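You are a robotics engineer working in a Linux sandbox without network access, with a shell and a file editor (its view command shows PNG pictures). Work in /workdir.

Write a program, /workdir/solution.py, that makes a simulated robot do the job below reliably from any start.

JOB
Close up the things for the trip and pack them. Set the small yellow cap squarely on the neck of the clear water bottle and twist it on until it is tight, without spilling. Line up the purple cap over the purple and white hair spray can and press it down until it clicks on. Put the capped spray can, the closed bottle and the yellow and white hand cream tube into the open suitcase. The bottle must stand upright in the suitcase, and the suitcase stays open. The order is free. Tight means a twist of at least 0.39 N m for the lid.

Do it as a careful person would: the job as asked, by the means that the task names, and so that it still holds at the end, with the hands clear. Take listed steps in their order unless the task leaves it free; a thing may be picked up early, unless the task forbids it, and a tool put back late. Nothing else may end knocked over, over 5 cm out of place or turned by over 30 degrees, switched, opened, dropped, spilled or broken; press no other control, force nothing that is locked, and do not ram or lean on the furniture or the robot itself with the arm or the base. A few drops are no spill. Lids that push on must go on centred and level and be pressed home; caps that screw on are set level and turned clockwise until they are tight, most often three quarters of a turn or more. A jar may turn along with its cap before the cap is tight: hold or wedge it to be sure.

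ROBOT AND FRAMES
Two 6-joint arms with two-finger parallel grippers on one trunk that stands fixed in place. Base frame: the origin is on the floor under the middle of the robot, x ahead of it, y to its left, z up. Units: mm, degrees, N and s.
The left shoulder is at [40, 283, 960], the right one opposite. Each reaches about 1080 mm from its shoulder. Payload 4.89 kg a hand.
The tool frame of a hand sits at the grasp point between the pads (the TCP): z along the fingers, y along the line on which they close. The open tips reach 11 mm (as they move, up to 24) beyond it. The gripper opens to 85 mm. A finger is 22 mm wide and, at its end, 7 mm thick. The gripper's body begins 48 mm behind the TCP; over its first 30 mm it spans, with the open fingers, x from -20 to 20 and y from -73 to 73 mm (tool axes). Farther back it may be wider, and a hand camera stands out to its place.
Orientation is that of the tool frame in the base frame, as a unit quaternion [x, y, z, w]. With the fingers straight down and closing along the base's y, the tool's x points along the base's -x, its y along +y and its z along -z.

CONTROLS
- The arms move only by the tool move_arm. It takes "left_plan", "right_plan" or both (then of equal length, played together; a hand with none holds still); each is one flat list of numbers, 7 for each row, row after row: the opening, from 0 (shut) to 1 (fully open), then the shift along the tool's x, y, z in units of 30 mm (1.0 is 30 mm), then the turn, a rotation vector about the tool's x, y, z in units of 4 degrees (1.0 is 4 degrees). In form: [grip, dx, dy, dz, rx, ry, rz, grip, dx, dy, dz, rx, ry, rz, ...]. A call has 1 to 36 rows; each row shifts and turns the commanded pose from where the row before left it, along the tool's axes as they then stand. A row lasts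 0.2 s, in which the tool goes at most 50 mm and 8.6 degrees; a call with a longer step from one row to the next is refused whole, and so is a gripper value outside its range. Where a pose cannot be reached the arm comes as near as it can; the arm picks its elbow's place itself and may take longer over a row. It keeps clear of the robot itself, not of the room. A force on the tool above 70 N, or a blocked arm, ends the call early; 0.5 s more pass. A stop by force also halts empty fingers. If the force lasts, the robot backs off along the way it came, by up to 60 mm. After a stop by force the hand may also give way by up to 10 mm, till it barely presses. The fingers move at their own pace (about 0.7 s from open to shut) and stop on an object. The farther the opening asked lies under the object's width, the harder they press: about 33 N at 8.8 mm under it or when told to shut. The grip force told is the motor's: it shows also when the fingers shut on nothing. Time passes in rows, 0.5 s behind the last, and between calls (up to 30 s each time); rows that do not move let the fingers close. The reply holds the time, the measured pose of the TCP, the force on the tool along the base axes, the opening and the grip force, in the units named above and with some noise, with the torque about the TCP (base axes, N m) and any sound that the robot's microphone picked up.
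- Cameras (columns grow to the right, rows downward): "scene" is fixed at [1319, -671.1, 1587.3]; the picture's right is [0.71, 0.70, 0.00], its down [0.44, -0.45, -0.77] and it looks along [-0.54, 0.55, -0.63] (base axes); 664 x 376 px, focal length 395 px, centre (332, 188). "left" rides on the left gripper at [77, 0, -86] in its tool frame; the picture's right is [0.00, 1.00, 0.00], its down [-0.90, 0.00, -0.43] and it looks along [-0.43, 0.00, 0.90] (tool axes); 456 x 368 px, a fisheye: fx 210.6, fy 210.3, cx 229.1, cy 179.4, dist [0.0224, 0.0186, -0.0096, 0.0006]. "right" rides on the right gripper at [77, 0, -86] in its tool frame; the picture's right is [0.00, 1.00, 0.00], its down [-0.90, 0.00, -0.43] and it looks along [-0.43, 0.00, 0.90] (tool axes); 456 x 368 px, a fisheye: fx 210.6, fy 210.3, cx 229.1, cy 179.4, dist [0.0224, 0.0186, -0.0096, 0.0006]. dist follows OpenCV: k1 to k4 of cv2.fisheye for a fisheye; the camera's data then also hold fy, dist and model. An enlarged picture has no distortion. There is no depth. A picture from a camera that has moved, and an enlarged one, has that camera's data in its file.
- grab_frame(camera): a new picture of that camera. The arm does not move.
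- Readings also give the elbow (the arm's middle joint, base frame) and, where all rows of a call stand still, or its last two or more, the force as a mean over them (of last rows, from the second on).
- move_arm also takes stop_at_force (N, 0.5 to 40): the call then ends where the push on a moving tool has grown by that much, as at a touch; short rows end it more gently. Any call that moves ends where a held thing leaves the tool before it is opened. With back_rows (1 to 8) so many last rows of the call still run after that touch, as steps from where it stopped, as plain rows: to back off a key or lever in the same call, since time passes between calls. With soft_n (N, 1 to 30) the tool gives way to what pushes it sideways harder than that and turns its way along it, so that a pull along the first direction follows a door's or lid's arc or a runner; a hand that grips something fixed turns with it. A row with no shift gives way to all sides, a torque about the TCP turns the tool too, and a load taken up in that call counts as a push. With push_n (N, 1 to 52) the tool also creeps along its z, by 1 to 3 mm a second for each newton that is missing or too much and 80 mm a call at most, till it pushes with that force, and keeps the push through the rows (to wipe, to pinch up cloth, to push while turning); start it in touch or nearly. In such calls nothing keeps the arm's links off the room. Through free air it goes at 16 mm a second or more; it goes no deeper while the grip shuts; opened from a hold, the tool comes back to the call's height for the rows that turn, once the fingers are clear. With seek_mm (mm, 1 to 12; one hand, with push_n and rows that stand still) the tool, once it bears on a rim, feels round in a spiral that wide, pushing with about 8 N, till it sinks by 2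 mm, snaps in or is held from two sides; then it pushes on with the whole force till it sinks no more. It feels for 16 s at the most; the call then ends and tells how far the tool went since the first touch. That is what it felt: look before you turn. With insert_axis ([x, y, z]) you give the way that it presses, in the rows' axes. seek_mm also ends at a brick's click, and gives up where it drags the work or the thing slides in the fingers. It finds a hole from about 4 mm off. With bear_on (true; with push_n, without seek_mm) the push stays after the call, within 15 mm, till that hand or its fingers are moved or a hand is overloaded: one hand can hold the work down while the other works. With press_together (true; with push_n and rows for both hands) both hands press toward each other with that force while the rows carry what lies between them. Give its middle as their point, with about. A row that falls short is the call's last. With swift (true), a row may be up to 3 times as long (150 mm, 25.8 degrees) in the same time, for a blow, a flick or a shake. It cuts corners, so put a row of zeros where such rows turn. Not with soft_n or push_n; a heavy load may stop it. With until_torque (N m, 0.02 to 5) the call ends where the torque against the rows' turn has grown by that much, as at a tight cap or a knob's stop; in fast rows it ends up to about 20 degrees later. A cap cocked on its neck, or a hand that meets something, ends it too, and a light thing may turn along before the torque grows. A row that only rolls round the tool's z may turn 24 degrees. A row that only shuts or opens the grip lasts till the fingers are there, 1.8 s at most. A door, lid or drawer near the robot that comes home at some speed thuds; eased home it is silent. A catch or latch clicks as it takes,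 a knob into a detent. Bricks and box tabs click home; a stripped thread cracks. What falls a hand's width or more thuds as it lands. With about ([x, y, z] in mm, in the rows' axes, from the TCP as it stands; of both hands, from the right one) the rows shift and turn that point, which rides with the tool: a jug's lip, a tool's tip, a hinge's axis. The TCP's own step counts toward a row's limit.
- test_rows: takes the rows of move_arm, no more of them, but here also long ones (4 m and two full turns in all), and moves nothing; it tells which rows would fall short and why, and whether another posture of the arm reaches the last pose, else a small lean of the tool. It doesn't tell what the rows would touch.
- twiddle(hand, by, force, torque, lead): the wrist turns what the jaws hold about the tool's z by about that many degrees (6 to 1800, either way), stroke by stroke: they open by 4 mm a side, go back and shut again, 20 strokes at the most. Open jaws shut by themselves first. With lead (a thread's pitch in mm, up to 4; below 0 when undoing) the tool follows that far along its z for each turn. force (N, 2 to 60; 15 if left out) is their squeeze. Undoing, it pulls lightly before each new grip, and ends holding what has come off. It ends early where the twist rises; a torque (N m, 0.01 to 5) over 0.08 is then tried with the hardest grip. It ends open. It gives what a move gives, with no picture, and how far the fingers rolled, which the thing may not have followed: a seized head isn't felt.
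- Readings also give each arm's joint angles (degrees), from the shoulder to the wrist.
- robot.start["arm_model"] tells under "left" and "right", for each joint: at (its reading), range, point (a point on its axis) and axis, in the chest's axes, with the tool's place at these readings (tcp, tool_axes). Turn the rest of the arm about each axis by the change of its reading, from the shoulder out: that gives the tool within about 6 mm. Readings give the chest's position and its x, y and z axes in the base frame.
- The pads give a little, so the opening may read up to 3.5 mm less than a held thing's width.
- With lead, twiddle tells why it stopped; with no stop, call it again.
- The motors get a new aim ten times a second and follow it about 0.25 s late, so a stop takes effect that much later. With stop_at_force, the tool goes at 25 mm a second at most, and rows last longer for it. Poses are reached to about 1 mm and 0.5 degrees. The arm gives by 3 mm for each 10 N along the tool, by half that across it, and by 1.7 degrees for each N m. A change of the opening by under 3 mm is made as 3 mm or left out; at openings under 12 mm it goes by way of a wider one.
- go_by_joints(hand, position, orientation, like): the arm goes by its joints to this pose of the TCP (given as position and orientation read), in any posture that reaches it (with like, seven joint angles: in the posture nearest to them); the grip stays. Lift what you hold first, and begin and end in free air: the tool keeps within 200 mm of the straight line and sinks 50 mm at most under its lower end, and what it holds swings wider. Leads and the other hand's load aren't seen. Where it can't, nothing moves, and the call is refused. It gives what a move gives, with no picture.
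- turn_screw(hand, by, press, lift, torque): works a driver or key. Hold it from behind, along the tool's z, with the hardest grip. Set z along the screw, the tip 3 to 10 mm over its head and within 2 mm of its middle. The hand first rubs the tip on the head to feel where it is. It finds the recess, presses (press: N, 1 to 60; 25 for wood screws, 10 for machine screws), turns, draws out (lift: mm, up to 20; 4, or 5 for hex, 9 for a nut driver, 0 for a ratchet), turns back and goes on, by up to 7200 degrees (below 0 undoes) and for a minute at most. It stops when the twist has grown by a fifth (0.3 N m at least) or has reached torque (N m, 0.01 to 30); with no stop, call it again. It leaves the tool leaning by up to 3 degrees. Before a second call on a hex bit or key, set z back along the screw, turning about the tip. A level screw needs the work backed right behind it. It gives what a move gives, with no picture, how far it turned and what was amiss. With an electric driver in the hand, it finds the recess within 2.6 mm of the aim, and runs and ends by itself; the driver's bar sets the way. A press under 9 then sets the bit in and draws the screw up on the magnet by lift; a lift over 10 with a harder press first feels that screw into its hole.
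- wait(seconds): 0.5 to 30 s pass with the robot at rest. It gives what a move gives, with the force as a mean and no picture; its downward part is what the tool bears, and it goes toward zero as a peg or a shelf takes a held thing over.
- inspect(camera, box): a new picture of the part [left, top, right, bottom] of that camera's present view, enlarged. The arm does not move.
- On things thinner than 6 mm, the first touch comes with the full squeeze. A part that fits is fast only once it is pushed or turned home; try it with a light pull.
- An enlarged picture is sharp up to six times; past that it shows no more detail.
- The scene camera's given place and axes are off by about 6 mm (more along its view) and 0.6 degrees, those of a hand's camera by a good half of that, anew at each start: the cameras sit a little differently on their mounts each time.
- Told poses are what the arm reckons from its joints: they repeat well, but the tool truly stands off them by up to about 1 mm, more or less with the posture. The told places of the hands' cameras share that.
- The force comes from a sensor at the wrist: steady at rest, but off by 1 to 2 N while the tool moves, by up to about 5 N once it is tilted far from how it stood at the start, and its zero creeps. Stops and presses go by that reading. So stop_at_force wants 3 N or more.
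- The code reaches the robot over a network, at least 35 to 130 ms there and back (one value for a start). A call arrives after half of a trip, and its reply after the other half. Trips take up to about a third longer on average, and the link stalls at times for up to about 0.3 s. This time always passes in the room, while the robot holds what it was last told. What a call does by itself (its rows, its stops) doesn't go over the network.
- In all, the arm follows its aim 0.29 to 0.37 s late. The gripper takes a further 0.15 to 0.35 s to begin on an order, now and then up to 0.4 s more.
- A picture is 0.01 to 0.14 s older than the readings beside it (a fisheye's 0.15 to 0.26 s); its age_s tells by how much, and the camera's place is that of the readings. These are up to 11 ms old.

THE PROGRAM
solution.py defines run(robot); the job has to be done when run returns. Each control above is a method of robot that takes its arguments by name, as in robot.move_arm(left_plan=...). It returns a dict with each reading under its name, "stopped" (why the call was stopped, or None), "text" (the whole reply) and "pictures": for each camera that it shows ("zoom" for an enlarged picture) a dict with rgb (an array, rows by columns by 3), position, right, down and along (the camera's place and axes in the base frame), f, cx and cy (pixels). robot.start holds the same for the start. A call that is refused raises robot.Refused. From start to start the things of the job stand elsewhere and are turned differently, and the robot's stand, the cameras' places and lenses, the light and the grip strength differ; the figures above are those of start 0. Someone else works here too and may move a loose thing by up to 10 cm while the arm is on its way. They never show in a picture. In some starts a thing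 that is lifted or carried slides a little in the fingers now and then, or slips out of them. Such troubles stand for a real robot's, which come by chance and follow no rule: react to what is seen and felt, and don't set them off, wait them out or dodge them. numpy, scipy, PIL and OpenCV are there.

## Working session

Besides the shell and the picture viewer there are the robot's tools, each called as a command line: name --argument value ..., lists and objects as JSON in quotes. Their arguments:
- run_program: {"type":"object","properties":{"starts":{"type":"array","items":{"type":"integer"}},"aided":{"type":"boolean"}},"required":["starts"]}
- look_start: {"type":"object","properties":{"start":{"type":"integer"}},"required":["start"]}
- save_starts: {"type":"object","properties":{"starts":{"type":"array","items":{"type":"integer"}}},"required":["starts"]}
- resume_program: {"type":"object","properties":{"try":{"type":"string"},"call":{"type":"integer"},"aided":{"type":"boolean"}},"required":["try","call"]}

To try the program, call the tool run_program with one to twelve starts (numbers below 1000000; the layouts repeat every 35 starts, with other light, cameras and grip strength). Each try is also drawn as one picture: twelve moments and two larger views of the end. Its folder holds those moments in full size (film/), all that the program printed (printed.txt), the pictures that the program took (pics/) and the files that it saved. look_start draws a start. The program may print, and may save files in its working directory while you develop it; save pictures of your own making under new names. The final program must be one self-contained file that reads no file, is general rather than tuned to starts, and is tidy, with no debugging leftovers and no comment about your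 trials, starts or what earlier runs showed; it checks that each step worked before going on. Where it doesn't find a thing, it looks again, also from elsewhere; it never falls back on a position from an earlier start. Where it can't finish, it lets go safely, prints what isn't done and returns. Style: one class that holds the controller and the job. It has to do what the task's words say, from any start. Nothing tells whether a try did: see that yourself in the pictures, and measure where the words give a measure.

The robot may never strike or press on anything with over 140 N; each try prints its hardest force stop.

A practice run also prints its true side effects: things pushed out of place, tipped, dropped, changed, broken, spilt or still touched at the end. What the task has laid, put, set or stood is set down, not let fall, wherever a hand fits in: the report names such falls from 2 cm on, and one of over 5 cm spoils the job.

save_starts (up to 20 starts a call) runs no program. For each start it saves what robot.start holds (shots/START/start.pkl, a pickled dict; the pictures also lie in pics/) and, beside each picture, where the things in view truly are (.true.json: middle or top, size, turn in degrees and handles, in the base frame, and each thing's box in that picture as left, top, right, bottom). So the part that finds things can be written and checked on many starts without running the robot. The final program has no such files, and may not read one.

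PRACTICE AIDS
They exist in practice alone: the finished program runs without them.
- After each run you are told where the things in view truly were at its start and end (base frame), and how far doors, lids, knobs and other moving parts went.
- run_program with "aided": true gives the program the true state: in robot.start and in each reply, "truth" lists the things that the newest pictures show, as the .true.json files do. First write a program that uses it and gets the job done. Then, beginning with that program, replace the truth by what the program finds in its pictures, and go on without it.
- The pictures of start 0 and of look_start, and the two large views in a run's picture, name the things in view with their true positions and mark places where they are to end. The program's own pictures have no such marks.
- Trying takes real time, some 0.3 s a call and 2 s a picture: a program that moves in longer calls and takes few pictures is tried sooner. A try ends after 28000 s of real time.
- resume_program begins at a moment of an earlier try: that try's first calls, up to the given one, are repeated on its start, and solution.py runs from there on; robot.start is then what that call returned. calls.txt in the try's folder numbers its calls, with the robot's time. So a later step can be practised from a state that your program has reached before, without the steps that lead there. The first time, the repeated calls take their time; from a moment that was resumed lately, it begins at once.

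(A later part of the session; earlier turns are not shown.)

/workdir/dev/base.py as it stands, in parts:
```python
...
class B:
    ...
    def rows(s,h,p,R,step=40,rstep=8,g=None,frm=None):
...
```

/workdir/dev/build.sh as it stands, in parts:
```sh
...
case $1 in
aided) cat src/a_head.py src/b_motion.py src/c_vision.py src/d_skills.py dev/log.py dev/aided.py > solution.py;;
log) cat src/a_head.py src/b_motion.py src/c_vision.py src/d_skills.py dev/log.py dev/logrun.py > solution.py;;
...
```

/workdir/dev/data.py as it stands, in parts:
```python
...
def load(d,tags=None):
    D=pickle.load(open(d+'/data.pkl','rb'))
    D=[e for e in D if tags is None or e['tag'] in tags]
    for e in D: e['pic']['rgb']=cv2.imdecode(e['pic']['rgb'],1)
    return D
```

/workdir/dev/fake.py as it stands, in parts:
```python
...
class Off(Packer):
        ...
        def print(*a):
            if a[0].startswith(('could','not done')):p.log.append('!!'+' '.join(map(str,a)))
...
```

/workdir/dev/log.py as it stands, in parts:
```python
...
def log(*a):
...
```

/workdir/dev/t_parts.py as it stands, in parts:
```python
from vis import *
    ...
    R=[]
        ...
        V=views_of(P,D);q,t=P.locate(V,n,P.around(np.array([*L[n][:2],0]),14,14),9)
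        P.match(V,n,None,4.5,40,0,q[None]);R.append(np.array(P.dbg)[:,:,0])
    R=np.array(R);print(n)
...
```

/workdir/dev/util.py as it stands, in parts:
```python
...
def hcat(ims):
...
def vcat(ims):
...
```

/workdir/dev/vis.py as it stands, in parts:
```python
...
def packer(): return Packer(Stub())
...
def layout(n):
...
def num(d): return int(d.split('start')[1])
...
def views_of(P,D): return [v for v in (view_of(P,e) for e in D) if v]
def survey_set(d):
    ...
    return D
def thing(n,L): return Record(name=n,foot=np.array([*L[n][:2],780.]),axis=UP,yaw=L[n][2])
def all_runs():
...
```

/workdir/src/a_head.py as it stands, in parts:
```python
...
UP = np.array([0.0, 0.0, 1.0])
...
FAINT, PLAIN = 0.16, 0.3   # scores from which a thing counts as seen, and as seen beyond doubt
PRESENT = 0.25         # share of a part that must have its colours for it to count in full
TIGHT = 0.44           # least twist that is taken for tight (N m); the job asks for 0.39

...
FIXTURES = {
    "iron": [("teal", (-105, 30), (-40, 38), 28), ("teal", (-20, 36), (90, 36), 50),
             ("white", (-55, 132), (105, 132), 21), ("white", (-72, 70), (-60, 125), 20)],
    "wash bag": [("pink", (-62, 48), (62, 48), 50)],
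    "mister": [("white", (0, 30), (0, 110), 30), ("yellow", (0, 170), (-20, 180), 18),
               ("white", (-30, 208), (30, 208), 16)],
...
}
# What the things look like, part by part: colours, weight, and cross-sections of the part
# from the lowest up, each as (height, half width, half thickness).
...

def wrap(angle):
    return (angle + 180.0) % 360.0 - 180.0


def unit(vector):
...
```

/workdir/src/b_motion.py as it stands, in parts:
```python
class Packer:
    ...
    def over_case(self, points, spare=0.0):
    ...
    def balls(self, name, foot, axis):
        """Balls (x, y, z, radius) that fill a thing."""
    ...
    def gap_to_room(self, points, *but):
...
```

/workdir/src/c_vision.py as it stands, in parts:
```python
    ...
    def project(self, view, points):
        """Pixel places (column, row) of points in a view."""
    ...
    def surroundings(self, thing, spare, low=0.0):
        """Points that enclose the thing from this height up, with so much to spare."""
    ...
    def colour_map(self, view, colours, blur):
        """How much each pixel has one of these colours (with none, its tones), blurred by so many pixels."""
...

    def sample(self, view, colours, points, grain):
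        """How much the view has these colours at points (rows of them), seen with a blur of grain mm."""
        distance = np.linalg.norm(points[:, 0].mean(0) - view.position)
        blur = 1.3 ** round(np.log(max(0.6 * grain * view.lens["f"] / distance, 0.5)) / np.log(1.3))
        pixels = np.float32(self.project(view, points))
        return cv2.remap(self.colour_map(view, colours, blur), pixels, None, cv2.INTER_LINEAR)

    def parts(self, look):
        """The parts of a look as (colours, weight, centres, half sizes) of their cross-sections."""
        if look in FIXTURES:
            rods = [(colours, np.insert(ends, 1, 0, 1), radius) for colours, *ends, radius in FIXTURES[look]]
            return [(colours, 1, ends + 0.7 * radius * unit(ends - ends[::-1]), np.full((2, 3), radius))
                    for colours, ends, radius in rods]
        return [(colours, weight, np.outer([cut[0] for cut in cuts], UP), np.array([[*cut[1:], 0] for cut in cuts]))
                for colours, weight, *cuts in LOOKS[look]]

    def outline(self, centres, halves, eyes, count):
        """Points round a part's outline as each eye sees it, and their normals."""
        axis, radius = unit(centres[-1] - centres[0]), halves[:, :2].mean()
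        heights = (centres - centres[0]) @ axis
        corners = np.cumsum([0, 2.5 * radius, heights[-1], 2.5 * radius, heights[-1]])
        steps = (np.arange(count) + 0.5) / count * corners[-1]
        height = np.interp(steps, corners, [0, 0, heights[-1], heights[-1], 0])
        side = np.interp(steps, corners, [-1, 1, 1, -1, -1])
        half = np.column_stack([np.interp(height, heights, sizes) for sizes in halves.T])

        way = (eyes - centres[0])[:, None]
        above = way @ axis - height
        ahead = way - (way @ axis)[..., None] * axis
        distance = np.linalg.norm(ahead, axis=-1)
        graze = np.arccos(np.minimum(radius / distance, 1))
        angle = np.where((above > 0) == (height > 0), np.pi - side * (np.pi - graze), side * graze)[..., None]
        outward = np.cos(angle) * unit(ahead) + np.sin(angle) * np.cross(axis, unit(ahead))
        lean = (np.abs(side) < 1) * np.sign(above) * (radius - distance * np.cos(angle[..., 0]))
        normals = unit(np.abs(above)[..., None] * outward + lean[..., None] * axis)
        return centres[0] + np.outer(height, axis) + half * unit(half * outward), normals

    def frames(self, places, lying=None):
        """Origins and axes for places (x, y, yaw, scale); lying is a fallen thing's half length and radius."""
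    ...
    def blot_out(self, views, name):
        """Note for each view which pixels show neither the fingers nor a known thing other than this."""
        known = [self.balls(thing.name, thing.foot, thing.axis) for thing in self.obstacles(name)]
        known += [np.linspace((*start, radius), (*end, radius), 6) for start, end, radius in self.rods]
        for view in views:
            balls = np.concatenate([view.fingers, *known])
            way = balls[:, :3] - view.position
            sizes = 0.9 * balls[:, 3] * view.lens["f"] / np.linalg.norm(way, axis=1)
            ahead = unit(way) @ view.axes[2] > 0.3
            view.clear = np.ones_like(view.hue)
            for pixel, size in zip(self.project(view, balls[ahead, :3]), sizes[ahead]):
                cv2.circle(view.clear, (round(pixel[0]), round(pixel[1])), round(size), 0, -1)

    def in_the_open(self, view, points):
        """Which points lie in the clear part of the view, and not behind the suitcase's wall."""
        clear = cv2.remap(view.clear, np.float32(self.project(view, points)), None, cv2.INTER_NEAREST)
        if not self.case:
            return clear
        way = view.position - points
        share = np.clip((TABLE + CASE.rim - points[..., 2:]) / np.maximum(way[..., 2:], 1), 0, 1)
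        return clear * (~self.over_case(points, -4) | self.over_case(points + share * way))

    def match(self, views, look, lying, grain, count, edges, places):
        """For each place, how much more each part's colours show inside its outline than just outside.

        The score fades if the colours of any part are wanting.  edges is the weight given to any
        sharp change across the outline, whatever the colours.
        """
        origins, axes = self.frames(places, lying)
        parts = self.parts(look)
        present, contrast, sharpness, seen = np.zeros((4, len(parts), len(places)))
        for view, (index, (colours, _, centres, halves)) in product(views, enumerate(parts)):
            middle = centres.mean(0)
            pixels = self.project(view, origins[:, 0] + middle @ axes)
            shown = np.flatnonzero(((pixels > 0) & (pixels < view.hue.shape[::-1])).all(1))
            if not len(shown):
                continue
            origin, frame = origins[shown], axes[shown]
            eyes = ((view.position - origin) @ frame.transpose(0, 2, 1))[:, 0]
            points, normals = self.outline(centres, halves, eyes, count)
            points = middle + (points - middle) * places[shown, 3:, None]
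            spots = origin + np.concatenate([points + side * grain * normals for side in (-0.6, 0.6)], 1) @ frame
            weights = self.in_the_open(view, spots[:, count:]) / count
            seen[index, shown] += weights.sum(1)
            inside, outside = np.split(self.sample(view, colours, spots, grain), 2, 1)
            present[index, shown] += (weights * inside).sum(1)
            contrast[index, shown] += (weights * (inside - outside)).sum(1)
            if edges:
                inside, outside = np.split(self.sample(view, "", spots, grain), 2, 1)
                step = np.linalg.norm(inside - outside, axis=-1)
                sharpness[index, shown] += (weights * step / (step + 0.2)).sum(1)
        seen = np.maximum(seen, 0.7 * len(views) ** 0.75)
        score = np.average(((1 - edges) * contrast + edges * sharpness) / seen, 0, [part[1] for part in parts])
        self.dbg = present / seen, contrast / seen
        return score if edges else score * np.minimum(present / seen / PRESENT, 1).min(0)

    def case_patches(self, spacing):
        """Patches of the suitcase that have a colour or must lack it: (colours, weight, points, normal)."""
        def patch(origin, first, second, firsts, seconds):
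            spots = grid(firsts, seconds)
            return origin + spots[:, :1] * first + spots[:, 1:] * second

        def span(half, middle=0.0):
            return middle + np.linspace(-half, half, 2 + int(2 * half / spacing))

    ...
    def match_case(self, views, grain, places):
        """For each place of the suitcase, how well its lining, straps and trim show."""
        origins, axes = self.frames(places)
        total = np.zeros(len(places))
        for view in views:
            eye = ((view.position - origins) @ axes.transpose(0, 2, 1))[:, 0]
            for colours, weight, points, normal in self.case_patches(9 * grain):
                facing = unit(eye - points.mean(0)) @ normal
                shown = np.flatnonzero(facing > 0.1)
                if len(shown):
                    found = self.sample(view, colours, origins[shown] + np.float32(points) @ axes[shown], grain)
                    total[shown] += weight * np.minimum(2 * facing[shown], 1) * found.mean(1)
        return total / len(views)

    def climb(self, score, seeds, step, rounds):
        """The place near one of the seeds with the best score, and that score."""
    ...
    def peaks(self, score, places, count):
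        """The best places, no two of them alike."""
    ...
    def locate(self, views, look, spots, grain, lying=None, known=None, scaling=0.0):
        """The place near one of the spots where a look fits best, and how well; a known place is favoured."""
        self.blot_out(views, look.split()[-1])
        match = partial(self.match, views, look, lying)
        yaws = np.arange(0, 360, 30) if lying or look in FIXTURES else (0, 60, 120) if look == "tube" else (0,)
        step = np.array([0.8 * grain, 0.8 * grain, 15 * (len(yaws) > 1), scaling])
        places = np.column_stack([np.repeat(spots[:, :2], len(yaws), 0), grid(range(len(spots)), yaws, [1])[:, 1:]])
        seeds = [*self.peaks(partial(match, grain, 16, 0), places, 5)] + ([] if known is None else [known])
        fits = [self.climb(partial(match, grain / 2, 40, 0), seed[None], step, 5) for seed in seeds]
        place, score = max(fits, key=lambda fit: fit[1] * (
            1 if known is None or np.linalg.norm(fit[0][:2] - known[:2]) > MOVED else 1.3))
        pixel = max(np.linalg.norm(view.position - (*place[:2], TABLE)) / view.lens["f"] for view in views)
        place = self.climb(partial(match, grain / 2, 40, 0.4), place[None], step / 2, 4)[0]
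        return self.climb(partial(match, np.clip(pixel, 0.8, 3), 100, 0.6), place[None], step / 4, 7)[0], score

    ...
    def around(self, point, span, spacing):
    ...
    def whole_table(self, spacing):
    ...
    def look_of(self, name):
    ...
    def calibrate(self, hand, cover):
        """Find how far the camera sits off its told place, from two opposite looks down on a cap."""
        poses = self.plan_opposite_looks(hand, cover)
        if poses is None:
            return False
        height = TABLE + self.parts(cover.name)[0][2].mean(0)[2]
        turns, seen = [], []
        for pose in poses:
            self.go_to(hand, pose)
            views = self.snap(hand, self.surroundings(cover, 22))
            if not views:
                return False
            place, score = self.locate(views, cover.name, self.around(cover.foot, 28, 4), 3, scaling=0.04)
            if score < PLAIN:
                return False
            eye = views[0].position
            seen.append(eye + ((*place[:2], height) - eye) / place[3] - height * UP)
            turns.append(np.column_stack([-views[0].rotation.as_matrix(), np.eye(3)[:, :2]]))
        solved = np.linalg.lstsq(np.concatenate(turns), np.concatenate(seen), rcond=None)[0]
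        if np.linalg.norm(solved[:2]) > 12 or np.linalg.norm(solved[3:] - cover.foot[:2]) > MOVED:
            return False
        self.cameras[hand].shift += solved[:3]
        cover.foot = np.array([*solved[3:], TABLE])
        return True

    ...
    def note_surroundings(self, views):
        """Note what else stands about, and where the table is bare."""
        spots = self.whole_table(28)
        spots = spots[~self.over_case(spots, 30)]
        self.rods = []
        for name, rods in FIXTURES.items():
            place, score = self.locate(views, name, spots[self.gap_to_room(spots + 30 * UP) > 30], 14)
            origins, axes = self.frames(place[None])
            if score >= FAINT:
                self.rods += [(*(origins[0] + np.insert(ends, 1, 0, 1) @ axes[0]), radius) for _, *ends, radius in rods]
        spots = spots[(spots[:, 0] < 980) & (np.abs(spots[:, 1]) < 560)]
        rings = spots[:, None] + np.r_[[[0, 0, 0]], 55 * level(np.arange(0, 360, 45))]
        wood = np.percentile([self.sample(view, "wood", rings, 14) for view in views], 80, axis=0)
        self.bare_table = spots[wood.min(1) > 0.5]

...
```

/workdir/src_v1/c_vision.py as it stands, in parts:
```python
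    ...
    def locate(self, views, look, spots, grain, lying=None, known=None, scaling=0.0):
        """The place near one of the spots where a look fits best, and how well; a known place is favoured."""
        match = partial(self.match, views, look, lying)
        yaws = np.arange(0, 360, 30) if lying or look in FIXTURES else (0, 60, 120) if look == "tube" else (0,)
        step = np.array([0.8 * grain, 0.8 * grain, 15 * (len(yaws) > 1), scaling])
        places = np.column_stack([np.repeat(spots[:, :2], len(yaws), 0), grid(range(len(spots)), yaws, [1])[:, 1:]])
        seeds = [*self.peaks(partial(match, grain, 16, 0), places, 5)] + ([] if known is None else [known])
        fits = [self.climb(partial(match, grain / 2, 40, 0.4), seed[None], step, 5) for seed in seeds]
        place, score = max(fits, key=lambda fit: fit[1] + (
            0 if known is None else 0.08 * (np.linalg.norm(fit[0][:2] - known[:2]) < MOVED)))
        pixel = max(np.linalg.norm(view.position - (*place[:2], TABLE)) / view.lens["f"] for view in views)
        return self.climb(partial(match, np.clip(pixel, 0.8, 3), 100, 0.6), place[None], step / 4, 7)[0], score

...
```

```bash
cd /workdir && python3 - <<'E'
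p='src/a_head.py';s=open(p).read()
s=s.replace('''PRESENT = 0.25         # share of a part that must have its colours for it to count in full
''','')
old=s[s.index('# What the things look like'):s.index('def wrap(')]
new='''# What the things look like, part by part: colours, weight, the share of the part that must have
# these colours, and its cross-sections from the lowest up, each as (height, half width, half thickness).
LABEL = (60, 31.4, 31.4), (115, 31.4, 31.4)
CAN_BODY = (3, 23.4, 23.4), (116, 23.4, 23.4)
LOOKS = {
    "lid": [("yellow", 1, 0.3, (0, 16, 16), (10.5, 15.3, 15.3))],
    "cap": [("purple", 1, 0.4, (0, 24, 24), (38, 22.5, 22.5))],
    "bottle": [("white green", 3, 0.5, *LABEL), ("yellow", 1, 0.1, (197.5, 16, 16), (202, 16, 16))],
    "closed bottle": [("white green", 2, 0.5, *LABEL), ("yellow", 2, 0.3, (197.5, 16, 16), (216, 15.5, 15.5))],
    "can": [("plum pale", 3, 0.5, *CAN_BODY), ("violet", 2, 0.03, *CAN_BODY),
            ("violet", 2, 0.1, (100, 23.4, 23.4), (117, 23.4, 23.4)),
            ("white", 1, 0.4, (141, 12, 12), (158, 10.2, 10.2))],
    "closed can": [("plum pale", 2, 0.5, *CAN_BODY), ("violet", 1, 0.03, *CAN_BODY),
                   ("purple", 3, 0.4, (122, 24, 24), (163, 22.5, 22.5))],
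    "tube": [("yellow", 1, 0.35, (0, 19, 19), (24, 19.5, 19.5)),
             ("yellow white", 2, 0.5, (0, 19, 19), (24, 20, 20), (55, 22, 18), (90, 26, 11), (120, 29, 3), (139, 30, 1)),
             ("white", 1, 0.55, (65, 23, 16), (90, 26, 11), (120, 29, 3))],
    "top of bottle": [("yellow", 1, 0.1, (200.5, 16, 16), (202, 16, 16))],
    "top of can": [("white", 2, 0.1, (138, 16, 16), (139, 16, 16)),
                   ("white", 1, 0.1, (141, 10.2, 10.2), (158, 10.2, 10.2))],
}


'''
s=s.replace(old,new);open(p,'w').write(s)
p='src/c_vision.py';s=open(p).read()
old=s[s.index('    def parts(self'):s.index('    def outline(')]
new='''    def parts(self, look):
        """The parts of a look, with the centres and half sizes of their cross-sections."""
        if look in FIXTURES:
            rods = [(colours, np.insert(ends, 1, 0, 1), radius) for colours, *ends, radius in FIXTURES[look]]
            return [Record(colours=colours, weight=1, need=0.15, halves=np.full((2, 3), radius),
                           centres=ends + 0.7 * radius * unit(ends - ends[::-1])) for colours, ends, radius in rods]
        return [Record(colours=colours, weight=weight, need=need, centres=np.outer([cut[0] for cut in cuts], UP),
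                       halves=np.array([[*cut[1:], 0] for cut in cuts]))
                for colours, weight, need, *cuts in LOOKS[look]]

'''
s=s.replace(old,new)
s=s.replace('''        for view, (index, (colours, _, centres, halves)) in product(views, enumerate(parts)):
            middle = centres.mean(0)''','''        for view, (index, part) in product(views, enumerate(parts)):
            middle = part.centres.mean(0)''')
s=s.replace("self.outline(centres, halves, eyes, count)","self.outline(part.centres, part.halves, eyes, count)")
s=s.replace("np.split(self.sample(view, colours, spots, grain), 2, 1)\n            present","np.split(self.sample(view, part.colours, spots, grain), 2, 1)\n            present")
s=s.replace("[part[1] for part in parts])","[part.weight for part in parts])")
s=s.replace("np.minimum(present / seen / PRESENT, 1).min(0)","np.minimum(present / seen / [[part.need] for part in parts], 1).min(0)")
s=s.replace("self.parts(cover.name)[0][2].mean(0)[2]","self.parts(cover.name)[0].centres.mean(0)[2]")
open(p,'w').write(s)
E
(OMP_NUM_THREADS=1 python3 dev/t_id.py tube,can,lid known > /tmp/a.txt 2>&1 &  OMP_NUM_THREADS=1 python3 dev/t_id.py bottle,tube,can > /tmp/b.txt 2>&1; wait); cat /tmp/a.txt /tmp/b.txt
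```

```text
        14 15 16 17 18 19 20 21 22 23 24 25 39  4  0  1  2  3
tube 
  true  35 36 48 42 32 44 38 25 42 37 27 35 41 38 33 19 44 36 
  false  9  3  5  3  6  3  7  4  2 10  3  3  3  3 12  2  9  7 
  what  tu mi tu -- li li tu tu -- tu tu tu tu tu tu -- tu tu 
  err    5  7  1  6  4  5  7  3  3  4  6  5 10  5  5  7  3  5
can 
  true  15 18 28 22 11 10 20 13 20 20 15 19 14 13 21 19 25  8 
  false  4  2  5  7  4  2  2  3  4  6  3  5  3  6  7  4  1  5 
  what  -- ca -- -- -- -- ca ca bo -- -- wa ca -- bo -- -- -- 
  err    3 10  5  8  4  5  7  5  3  4  6  6  9  7  4  5  3  8
lid 
  true  50 44 53 50 51 34 42 37 40 37 52 50 45 44 39 35 38 36 
  false 32 23 17 15 25 18  9 23 25  5 19 21 15  3 19 20 19 13 
  what  tu tu tu -- tu tu tu tu tu -- tu tu tu tu tu tu tu tu 
  err    3  6  5 15  2  2  4  6  4  7  4  5  5  4  3  3  2  7
        14 15 16 17 18 19 20 21 22 23 24 25 39  4  0  1  2  3
bottle 
  true  26 33 28 41 27 25 26 28 31 28 32 25 24 22 29 24 25 26 
  false  9  7 13  7 10 11 12  7 13 11 12 14  3  2 11  7 18 14 
  what  mi mi mi mi bo mi bo mi mi mi mi mi -- -- mi mi mi mi 
  err    5  9  4  9  3  3  4  5  2  2  4  3  9  2  3  3  5  8
tube 
  true  35 36 46 42 32 43 38 25 42 34 27 35 40 37 33 12 44 36 
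  false  9  4  5  2  8  3  7  6  2  3  3  5  2  3 12  3  8  7 
  what  tu -- tu -- li li tu tu -- li -- li li tu tu li tu tu 
  err    5  7  1  6  4  4  7  3  3  4  6  5 10  4  5  7  3  5
can 
  true  15 18 27 22 11 10 20 13 20 20 15 19 14 13 21 18 23  8 
  false  4  3 10  7  8  4  2  3  4  5  3  5  5  7  7  5  1  5 
  what  -- bo ca -- ca tu ca ca bo -- -- wa tu tu bo ca -- -- 
  err    3 10  5  8  4  5  7  5  3  4  6  6  9  7  4  5  3  8
```

```bash
cd /workdir && cat > dev/t_crop.py <<'E'
from vis import *
n=sys.argv[1];rows=[]
for d in all_runs():
    if num(d) not in map(int,sys.argv[2].split(',')):continue
    P=packer();L=layout(num(d));V=views_of(P,survey_set(d));t=thing(n,L);ims=[]
    for v in V:
        px=P.project(v,P.surroundings(t,25));c=px.mean(0);r=max(np.ptp(px,axis=0).max()/2,5)
        if (c>0).all() and (c<v.hue.shape[::-1]).all():
            M=np.array([[-70/r,0,70+c[0]*70/r],[0,-70/r,70+c[1]*70/r]]);ims.append(cv2.warpAffine(v.lens['rgb'][...,::-1].copy(),M,(140,140),flags=cv2.INTER_CUBIC))
    rows.append(hcat(ims[:9]))
cv2.imwrite('view/a.png',vcat(rows))
E
python3 dev/t_crop.py can 3,19,18,21,4,14,16
```

```text
(no output)
```

View /workdir/view/a.png

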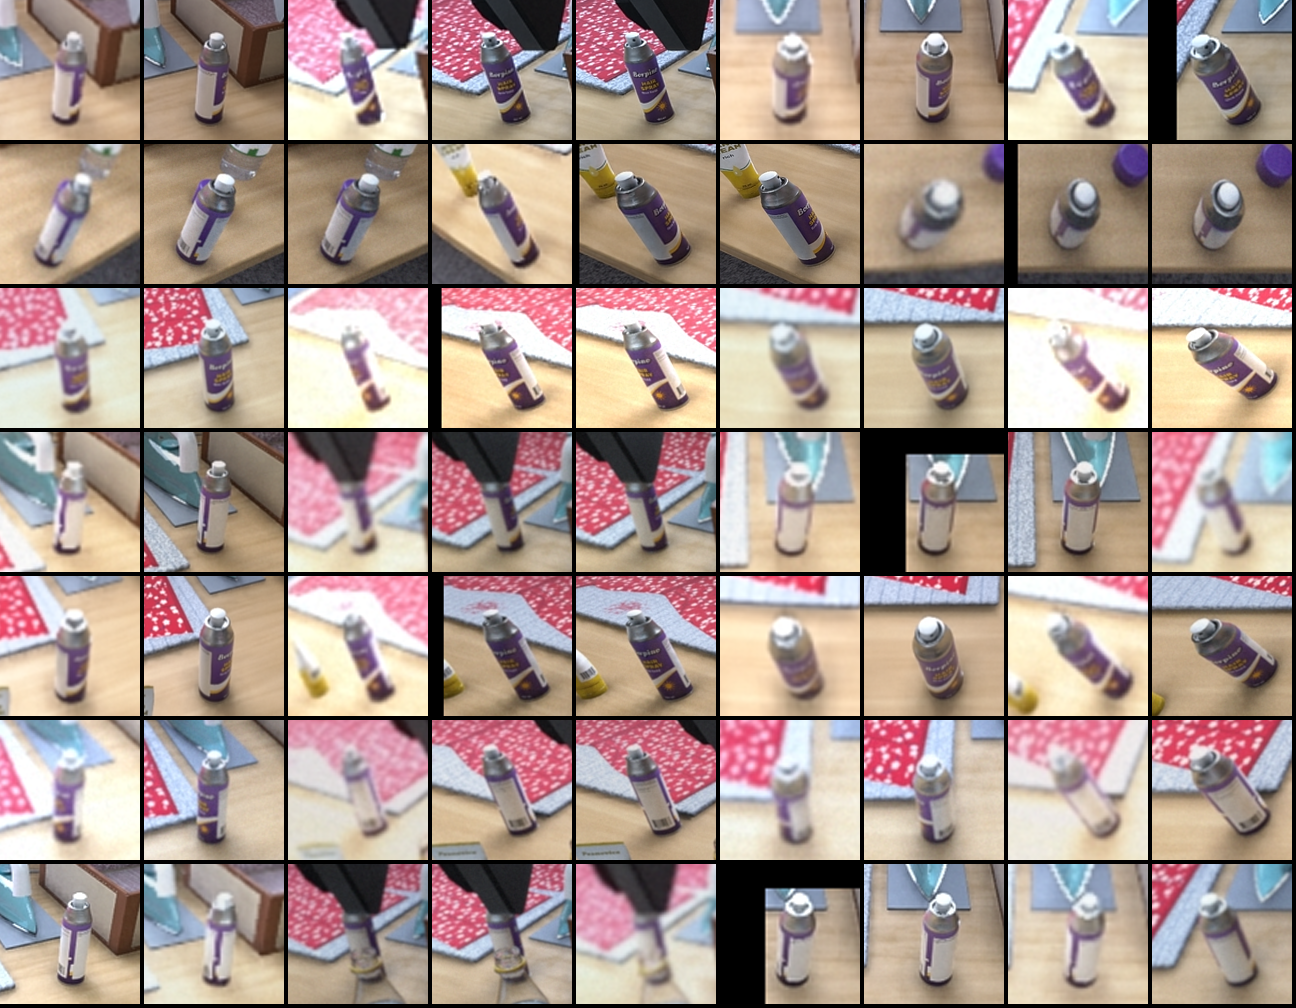

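```bash
cd /workdir && python3 - <<'E'
p='src/c_vision.py';s=open(p).read()
old=s[s.index("            points = middle + (points - middle) * places"):s.index("    def case_patches(self")]
new='''            points = (points - middle) * places[shown, 3:, None]
            rings = [points - 0.6 * grain * normals, points + 0.6 * grain * normals, points * (0.5, 0.5, 0.75)]
            spots = origin + (middle + np.concatenate(rings, 1)) @ frame
            pixels = np.float32(self.project(view, spots))
            weights = self.in_the_open(view, spots, pixels).reshape(len(shown), 3, count) / count
            blur = self.blur(view, spots, grain)
            inside, outside, core = np.split(self.sample(view, part.colours, pixels, blur), 3, 1)
            found = (1 - edges) * (inside - outside)
            if edges:
                inside, outside = np.split(self.sample(view, "", pixels[:, :2 * count], blur), 2, 1)
                step = np.linalg.norm(inside - outside, axis=-1)
                found += edges * step / (step + 0.2)
            on_outline = weights[:, :2].min(1)
            for row, values in enumerate((on_outline * found, on_outline, weights[:, 2] * core, weights[:, 2])):
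                sums[row, index, shown] += values.sum(1)
        contrast, present = sums[::2] / np.maximum(sums[1::2], 0.7 * len(views) ** 0.75)
        self.dbg = present, contrast
        wanting = np.minimum(present / [[part.need] for part in parts], 1).min(0) if edges < 0.5 else 1
        return wanting * np.average(contrast, 0, [part.weight for part in parts])

'''
s=s.replace(old,new)
s=s.replace("present, contrast, sharpness, seen = np.zeros((4,","sums = np.zeros((4,")
old=s[s.index("    def sample(self"):s.index("    def parts(self")]
new='''    def blur(self, view, points, grain):
        """The blur in pixels, out of a few steps, that goes with a grain in mm at these rows of points."""
        distance = np.linalg.norm(points[:, 0].mean(0) - view.position)
        return 1.3 ** round(np.log(max(0.6 * grain * view.lens["f"] / distance, 0.5)) / np.log(1.3))

    def sample(self, view, colours, pixels, blur):
        return cv2.remap(self.colour_map(view, colours, blur), pixels, None, cv2.INTER_LINEAR)

    def colours_at(self, view, colours, points, grain):
        """How much the view has these colours at rows of points, seen with a blur of grain mm."""
        return self.sample(view, colours, np.float32(self.project(view, points)), self.blur(view, points, grain))

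'''
s=s.replace(old,new)
s=s.replace("found = self.sample(view, colours, origins[shown]","found = self.colours_at(view, colours, origins[shown]")
s=s.replace('[self.sample(view, "wood"','[self.colours_at(view, "wood"')
s=s.replace('''    def in_the_open(self, view, points):''','''    def in_the_open(self, view, points, pixels):''')
s=s.replace("cv2.remap(view.clear, np.float32(self.project(view, points)), None","cv2.remap(view.clear, pixels, None")
s=s.replace("sizes = 0.9 * balls","sizes = balls")
s=s.replace("known = [self.balls(thing.name, thing.foot, thing.axis) for","known = [self.balls(thing.name, thing.foot, thing.axis) + (0, 0, 0, 3) for")
s=s.replace("fits = [self.climb(partial(match, grain / 2, 40, 0),","fits = [self.climb(partial(match, grain / 2, 40, 0.4),")
s=s.replace('''        place = self.climb(partial(match, grain / 2, 40, 0.4), place[None], step / 2, 4)[0]
''','')
s=s.replace("self.peaks(partial(match, grain, 16, 0), places, 5)","self.peaks(partial(match, grain, 16, 0), places, 6)")
open(p,'w').write(s)
E
sed -i 's/P.match(V,n,None,4.5,40,0,/P.match(V,n,None,4.5,40,0.4,/' dev/t_parts.py
time (OMP_NUM_THREADS=1 python3 dev/t_id.py tube,can,lid known > /tmp/a.txt 2>&1 &  OMP_NUM_THREADS=1 python3 dev/t_id.py bottle > /tmp/b.txt 2>&1; OMP_NUM_THREADS=1 python3 dev/t_parts.py tube,can,bottle,lid,cap | grep -v cont >> /tmp/b.txt 2>&1; wait); cat /tmp/a.txt /tmp/b.txt
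```

```text
        14 15 16 17 18 19 20 21 22 23 24 25 39  4  0  1  2  3
tube 
  true  38 36 47 40 34 43 39 28 41 39 32 37 42 39 35 25 43 36 
  false 13  7  8  1  5  2  9  9  4 18 10 13  4  5 14  5 13  8 
  what  tu tu tu -- tu li tu tu -- tu tu tu tu tu tu -- tu tu 
  err    5  7  1  6  4  5  7  2  3  5  6  5 10  5  6  6  3  5
can 
  true  27 25 36 30 21 20 28 23 29 29 25 28 24 22 30 23 34 18 
  false 11  5 12 14 14  4  8 11  9 13 11 11  9 11 11  5  3 12 
  what  -- ca -- -- ca -- ca ca ca -- -- -- ca -- -- -- -- -- 
  err    4 10  5  7  4  5  7  5  3  4  6  7  9  7  4  5  3  8
lid 
  true  55 50 57 57 55 41 48 45 49 48 56 54 51 51 45 46 46 44 
  false 34 22  8 15 16 15 25 31 18 12 23 10  4  8 25 11 13 21 
  what  tu tu -- -- tu tu tu tu tu -- tu tu -- tu tu tu -- tu 
  err    3  6  5 15  3  2  4  5  4  6  4  5  5  6  3  3  2  6
        14 15 16 17 18 19 20 21 22 23 24 25 39  4  0  1  2  3
bottle 
  true  27 35 30 40 27 29 31 31 28 32 34 30 28 23 31 22 30 30 
  false 15 13 19 16 16 19 17 17 18 16 18 19  6  5 17 15 23 18 
  what  mi mi mi mi mi mi bo mi mi mi mi mi -- -- mi mi mi mi 
  err    5  9  5  8  1  3  4  5  3  2  4  3  8  2  3  8  5  8
tube
  pres 0 97 64 80 49 64 78 65 52 55 67 87 70 59 60 89 58 94 70
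  pres 1 87 86 85 85 90 89 89 74 82 90 82 92 86 87 89 72 87 88
  pres 2 87 93 82 91 95 95 97 73 84 99 81 98 85 92 94 76 85 97
can
  pres 0 82 83 90 84 79 90 91 77 81 81 80 96 85 95 87 92 78 98
  pres 1 35 12 14 19 23 21 10 27 29 37 33 21 14 16 26 14 28 16
  pres 2 24 17 18 17 20 23 18  9 16 27 21 20 14 15 24  6 24 25
  pres 3 78 91 93 97 95 92 91 74 83 86 85 89 70 83 92 82 86 93
bottle
  pres 0 96 86 95 97 91 94 96 87 88 91 96 98 86 87 98 92 94 92
  pres 1  4 16  8 25  4 23 10  8  5 13 19 13  8  6 19  8 31 18
lid
  pres 0 96 91 98 96 95 69 98 75 72 88 95 93 89 88 89 71 98 83
cap
  pres 0 100 96 93 100 95 87 97 98 99 98 99 99 99 98 95 95 81 97
real	3m4.328s
user	4m39.196s
sys	0m3.603s
```

```bash
cd /workdir && cat > dev/t_fix.py <<'E'
from vis import *
sets=[(d,survey_set(d)) for d in all_runs()]
for n in sys.argv[1].split(','):
    R=[]
    for d,D in sets:
        P=packer();L=layout(num(d));P.case=Record(centre=np.array([*L['case'][:2],780.]),yaw=L['case'][2])
        V=views_of(P,D);G=P.whole_table(28);G=G[~P.over_case(G,30)];far=np.linalg.norm(G[:,:2]-L[n][:2],axis=1)>110
        p,f=P.locate(V,n,G[far],14);q,t=P.locate(V,n,G[~far],14)
        who=min(L,key=lambda k:np.linalg.norm(L[k][:2]-p[:2]))
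        R.append((t,f,np.linalg.norm(q[:2]-L[n][:2]),who[:2] if np.linalg.norm(L[who][:2]-p[:2])<90 else '--'))
    print(n,'\n  true ',*[f'{r[0]*100:2.0f}' for r in R],'\n  false',*[f'{r[1]*100:2.0f}' for r in R],'\n  what ',*[r[3] for r in R],'\n  err  ',*[f'{r[2]:2.0f}' for r in R],flush=True)
E
time (OMP_NUM_THREADS=1 python3 dev/t_fix.py "mister,wash bag" > /tmp/a.txt 2>&1 &  OMP_NUM_THREADS=1 python3 dev/t_fix.py iron > /tmp/b.txt 2>&1; wait); cat /tmp/a.txt /tmp/b.txt
```

```text
mister 
  true  31 19 27 15 31 25 17 28 34 30 31 31  3  2 29 26 31 26 
  false 16 12 18 19 10 11 21 14 15 13 19 10 16 16 11 14 17 11 
  what  bo bo ca bo bo bo bo bo bo bo bo bo bo -- -- bo bo bo 
  err    6  4 16 36 11  7 23  6  3  8  1  3  6 22 10  3 10 10
wash bag 
  true  34 33 39 36 27 28 36 39 36 32 34 30 30 31 31 34 30 30 
  false 20 20 23 23 20 19 21 23 23 21 22 22 22 20 23 22 21 22 
  what  -- -- wa -- wa -- -- -- wa wa -- -- -- -- -- wa wa -- 
  err    6 11  7 23  8  7  3  7  4  6  5  7  4  8  9  5 10 10
iron 
  true  24 25 26 28 23 25 26 24 26 25 26 24 15 12 25 24 23 24 
  false 19 17 20 23 20 20 20 20 21 20 22 19 13 10 21 19 21 20 
  what  -- -- -- -- -- -- -- -- -- -- -- -- -- -- -- -- -- -- 
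  err    4 17  9 22 11  4 11  9 12  5 15 10  4  4  6 16  7 10
real	2m9.172s
user	4m11.654s
sys	0m1.917s
```

```bash
cd /workdir && time (OMP_NUM_THREADS=1 python3 dev/t_id.py tube,cap,lid known lying > /tmp/a.txt 2>&1 &  OMP_NUM_THREADS=1 python3 dev/t_id.py can,bottle known lying > /tmp/b.txt 2>&1; wait); cat /tmp/a.txt /tmp/b.txt | grep -v "true\|what\|err"
```

```text
        14 15 16 17 18 19 20 21 22 23 24 25 39  4  0  1  2  3
tube 
  false  8 11  6 13  7  4 10  7  6 15 15  6  6  4 13  5  9 15 
cap 
  false 17 40 27 27  7  4 31 36  8 22 12 10  5  4  7  7  5 19 
lid 
  false 31 40 32 60 29 26 34 38 16 36 32 29 45  9 31 24 35 42 
        14 15 16 17 18 19 20 21 22 23 24 25 39  4  0  1  2  3
can 
  false 17  8 17 15 19  7  5 13 13 17 15 15 18 15 14  7  3 16 
bottle 
  false 17 23 13  8 17 13 15 13 15 20 22 20  7  6 14 15 20 17 
real	4m59.967s
user	9m14.469s
sys	0m3.448s
```

```bash
cd /workdir
cat > dev/t_near.py <<'E'
# single close views of the aided dataset: local true score/error, best score further off
from vis import *
from collections import defaultdict
R=defaultdict(list)
for d in sorted(glob.glob('runs/015_start*'))[int(sys.argv[1])::2]:
    L=layout(num(d))
    for e in load(d,('sight',)):
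        P=packer();P.case=Record(centre=np.array([*L['case'][:2],780.]),yaw=L['case'][2]);n=e['name'];T=e['truth']
        if n not in T or T[n].get('tilt',0)>5:continue
        P.covered=set(e['closed'])
        for k in ('bottle','can','tube',n):
            if k in T:P.things[k]=Record(name=k,foot=np.array([*T[k]['centre'][:2],780.]),axis=UP,yaw=T[k]['yaw'])
        t=P.things[n];V=views_of(P,[e])
        if not V:continue
        G=P.around(t.foot,108,12);G=G[P.gap_to_room(G+12*UP,n)>12];far=np.linalg.norm(G-t.foot,axis=1)>50
        q,s=P.locate(V,P.look_of(n),P.around(t.foot,12,12),8);p,f=P.locate(V,P.look_of(n),G[far],8)
        R[P.look_of(n)+(' in case' if P.over_case(t.foot) else '')].append((s,f,np.linalg.norm(q[:2]-t.foot[:2]),np.linalg.norm(p[:2]-t.foot[:2])))
for k,r in sorted(R.items()):
    print(k,'\n  true ',*[f'{x[0]*100:2.0f}' for x in r],'\n  false',*[f'{x[1]*100:2.0f}' for x in r],'\n  err  ',*[f'{x[2]:2.0f}' for x in r])
E
time (OMP_NUM_THREADS=1 python3 dev/t_near.py 0 > /tmp/a.txt 2>&1 &  OMP_NUM_THREADS=1 python3 dev/t_near.py 1 > /tmp/b.txt 2>&1; wait); cat /tmp/a.txt /tmp/b.txt
```

```text
bottle 
  true  33 41 33  0 37  0 33  0 29 31 38 39  0 36  0 30  0 32 
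  false 10 10  8  0  2 12  4  0  2  6 20  7  4 23  1  1  1  0 
  err   21  6  9 39  3 42  2 36  4 13  4  4 37  7 42  5 42  9
cap 
  true  56 57 67 57 55 60 
  false  0 16 22 12 14 15 
  err    5  2  3  2  3  5
closed bottle 
  true  50 46 46 40 54 50 44 24 47 39 48 38 
  false 19 25  3 27  7 21 16 21 20 16 13 21 
  err    4  5  6  5  1  3  4  4  3  3  4  6
closed bottle in case 
  true  50 46 49 46 49 50 
  false 15 27 16 19 16 16 
  err    5  9  5  4  7  2
closed can 
  true  36 47 49 39 43 43 45 44 50 46 
  false 12 28 27 31 30 37 24 25 14 25 
  err    3  3  6  5  4  4  3  3  3  3
closed can in case 
  true  43 30 41 42 42 
  false 27 33 36 31 26 
  err    4  5  9  2  3
lid 
  true  71 70 64 71 70 65 
  false  0  0  0  0  0  0 
  err    3  5  5  2  4  2
tube 
  true  45 51 49 47 46 51 50 50 50 50 54 
  false 13 21 29 11 22 10 33  1 34 14 26 
  err    5  3  3  3  4  3  3  4  6  2  2
tube in case 
  true   0 39 43 48 44  0 
  false  0 25 19 28 28  0 
  err   36  4  4  2  4 41
bottle 
  true   0 31  0 30 30  0 33  0 26  0 33 
  false  1  8  0  1  2  0  0  0  2  0  2 
  err   39  4 38  7  2 42  1 40  3 40  5
can 
  true  36 41 31 
  false  0 29 26 
  err    4  2  1
cap 
  true  56 70 75 70 56 57 59 66 65 
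  false 17  8 20 19 25 14 13 26 22 
  err    5  3  4  4  6  3  2  4  4
closed bottle 
  true  44 35 50 37 46 36 49 37 46 50 
  false 11 22  8 17 13  9 19 18 12 20 
  err    6  7  3  4  1  2  2  2  3  4
closed bottle in case 
  true  51 47 43 51 46 
  false 16 21 16 15 22 
  err    6  6  6  2  3
closed can 
  true  39 42 39 40 49 45 36 43 58 58 
  false 26 32 20 24 32 36 23 28 16 22 
  err   10 11  3  6  4  9 20  1  4  4
closed can in case 
  true  38 36 39 39 36 
  false 32 27 34 28 11 
  err    9  7  2  3  2
lid 
  true  66 68 70 70 57 68 71 74 74 67 68 
  false  0  0  0  0  0  0  0  0  0  0  0 
  err    2  3  4  4  4  3  1  5  4  3  2
tube 
  true  52 49 56 57 55 55 51 49 49 49 
  false 16 29 13 31  3 34  2 16 22 24 
  err    6  6  1  3  4  4  4  4  2  1
tube in case 
  true  44 44 44 31  0 
  false 31 30 30 18  0 
  err    6  3  3  2 43
real	0m14.545s
user	0m27.815s
sys	0m0.503s
```

```bash
cd /workdir && cat >> dev/vis.py <<'E'
def overlay(P,v,look,place,lying=None,size=300):
    im=v.lens['rgb'][...,::-1].copy();im=(im*(0.6+0.4*v.clear[...,None])).astype(np.uint8)
    o,a=P.frames(place[None],lying)
    for part in P.parts(look):
        eyes=((v.position-o)@a.transpose(0,2,1))[:,0];pts,_=P.outline(part.centres,part.halves,eyes,70)
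        for q in P.project(v,(o+pts@a)[0]): cv2.circle(im,(int(q[0]),int(q[1])),1,(0,0,255),-1)
    return cv2.resize(im[::-1,::-1].copy(),(size,size),interpolation=cv2.INTER_AREA)
E
cat > /tmp/t.py <<'E'
import sys;sys.path.insert(0,'dev')
from vis import *
ims=[]
for d in sorted(glob.glob('runs/015_start*')):
    L=layout(num(d))
    for e in load(d,('sight',)):
        P=packer();P.case=Record(centre=np.array([*L['case'][:2],780.]),yaw=L['case'][2]);n=e['name'];T=e['truth']
        if n not in T or T[n].get('tilt',0)>5 or n not in('can','bottle'):continue
        P.covered=set(e['closed'])
        for k in ('bottle','can','tube',n):
            if k in T:P.things[k]=Record(name=k,foot=np.array([*T[k]['centre'][:2],780.]),axis=UP,yaw=T[k]['yaw'])
        t=P.things[n];V=views_of(P,[e])
        if not V:continue
        q,s=P.locate(V,P.look_of(n),P.around(t.foot,12,12),8);err=np.linalg.norm(q[:2]-t.foot[:2])
        if err>8.5 and (s>0.05 or len(ims)<2):
            im=overlay(P,V[0],P.look_of(n),q if s>0.05 else np.r_[t.foot[:2],0,1]);cv2.putText(im,f"{num(d)} {s:.2f} {np.round(q[:2]-t.foot[:2])}",(2,12),0,0.45,(0,255,0));ims.append(im)
cv2.imwrite('view/a.png',vcat([hcat(ims[i:i+4]) for i in range(0,len(ims),4)]))
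E
python3 /tmp/t.py
```

```text
(no output)
```

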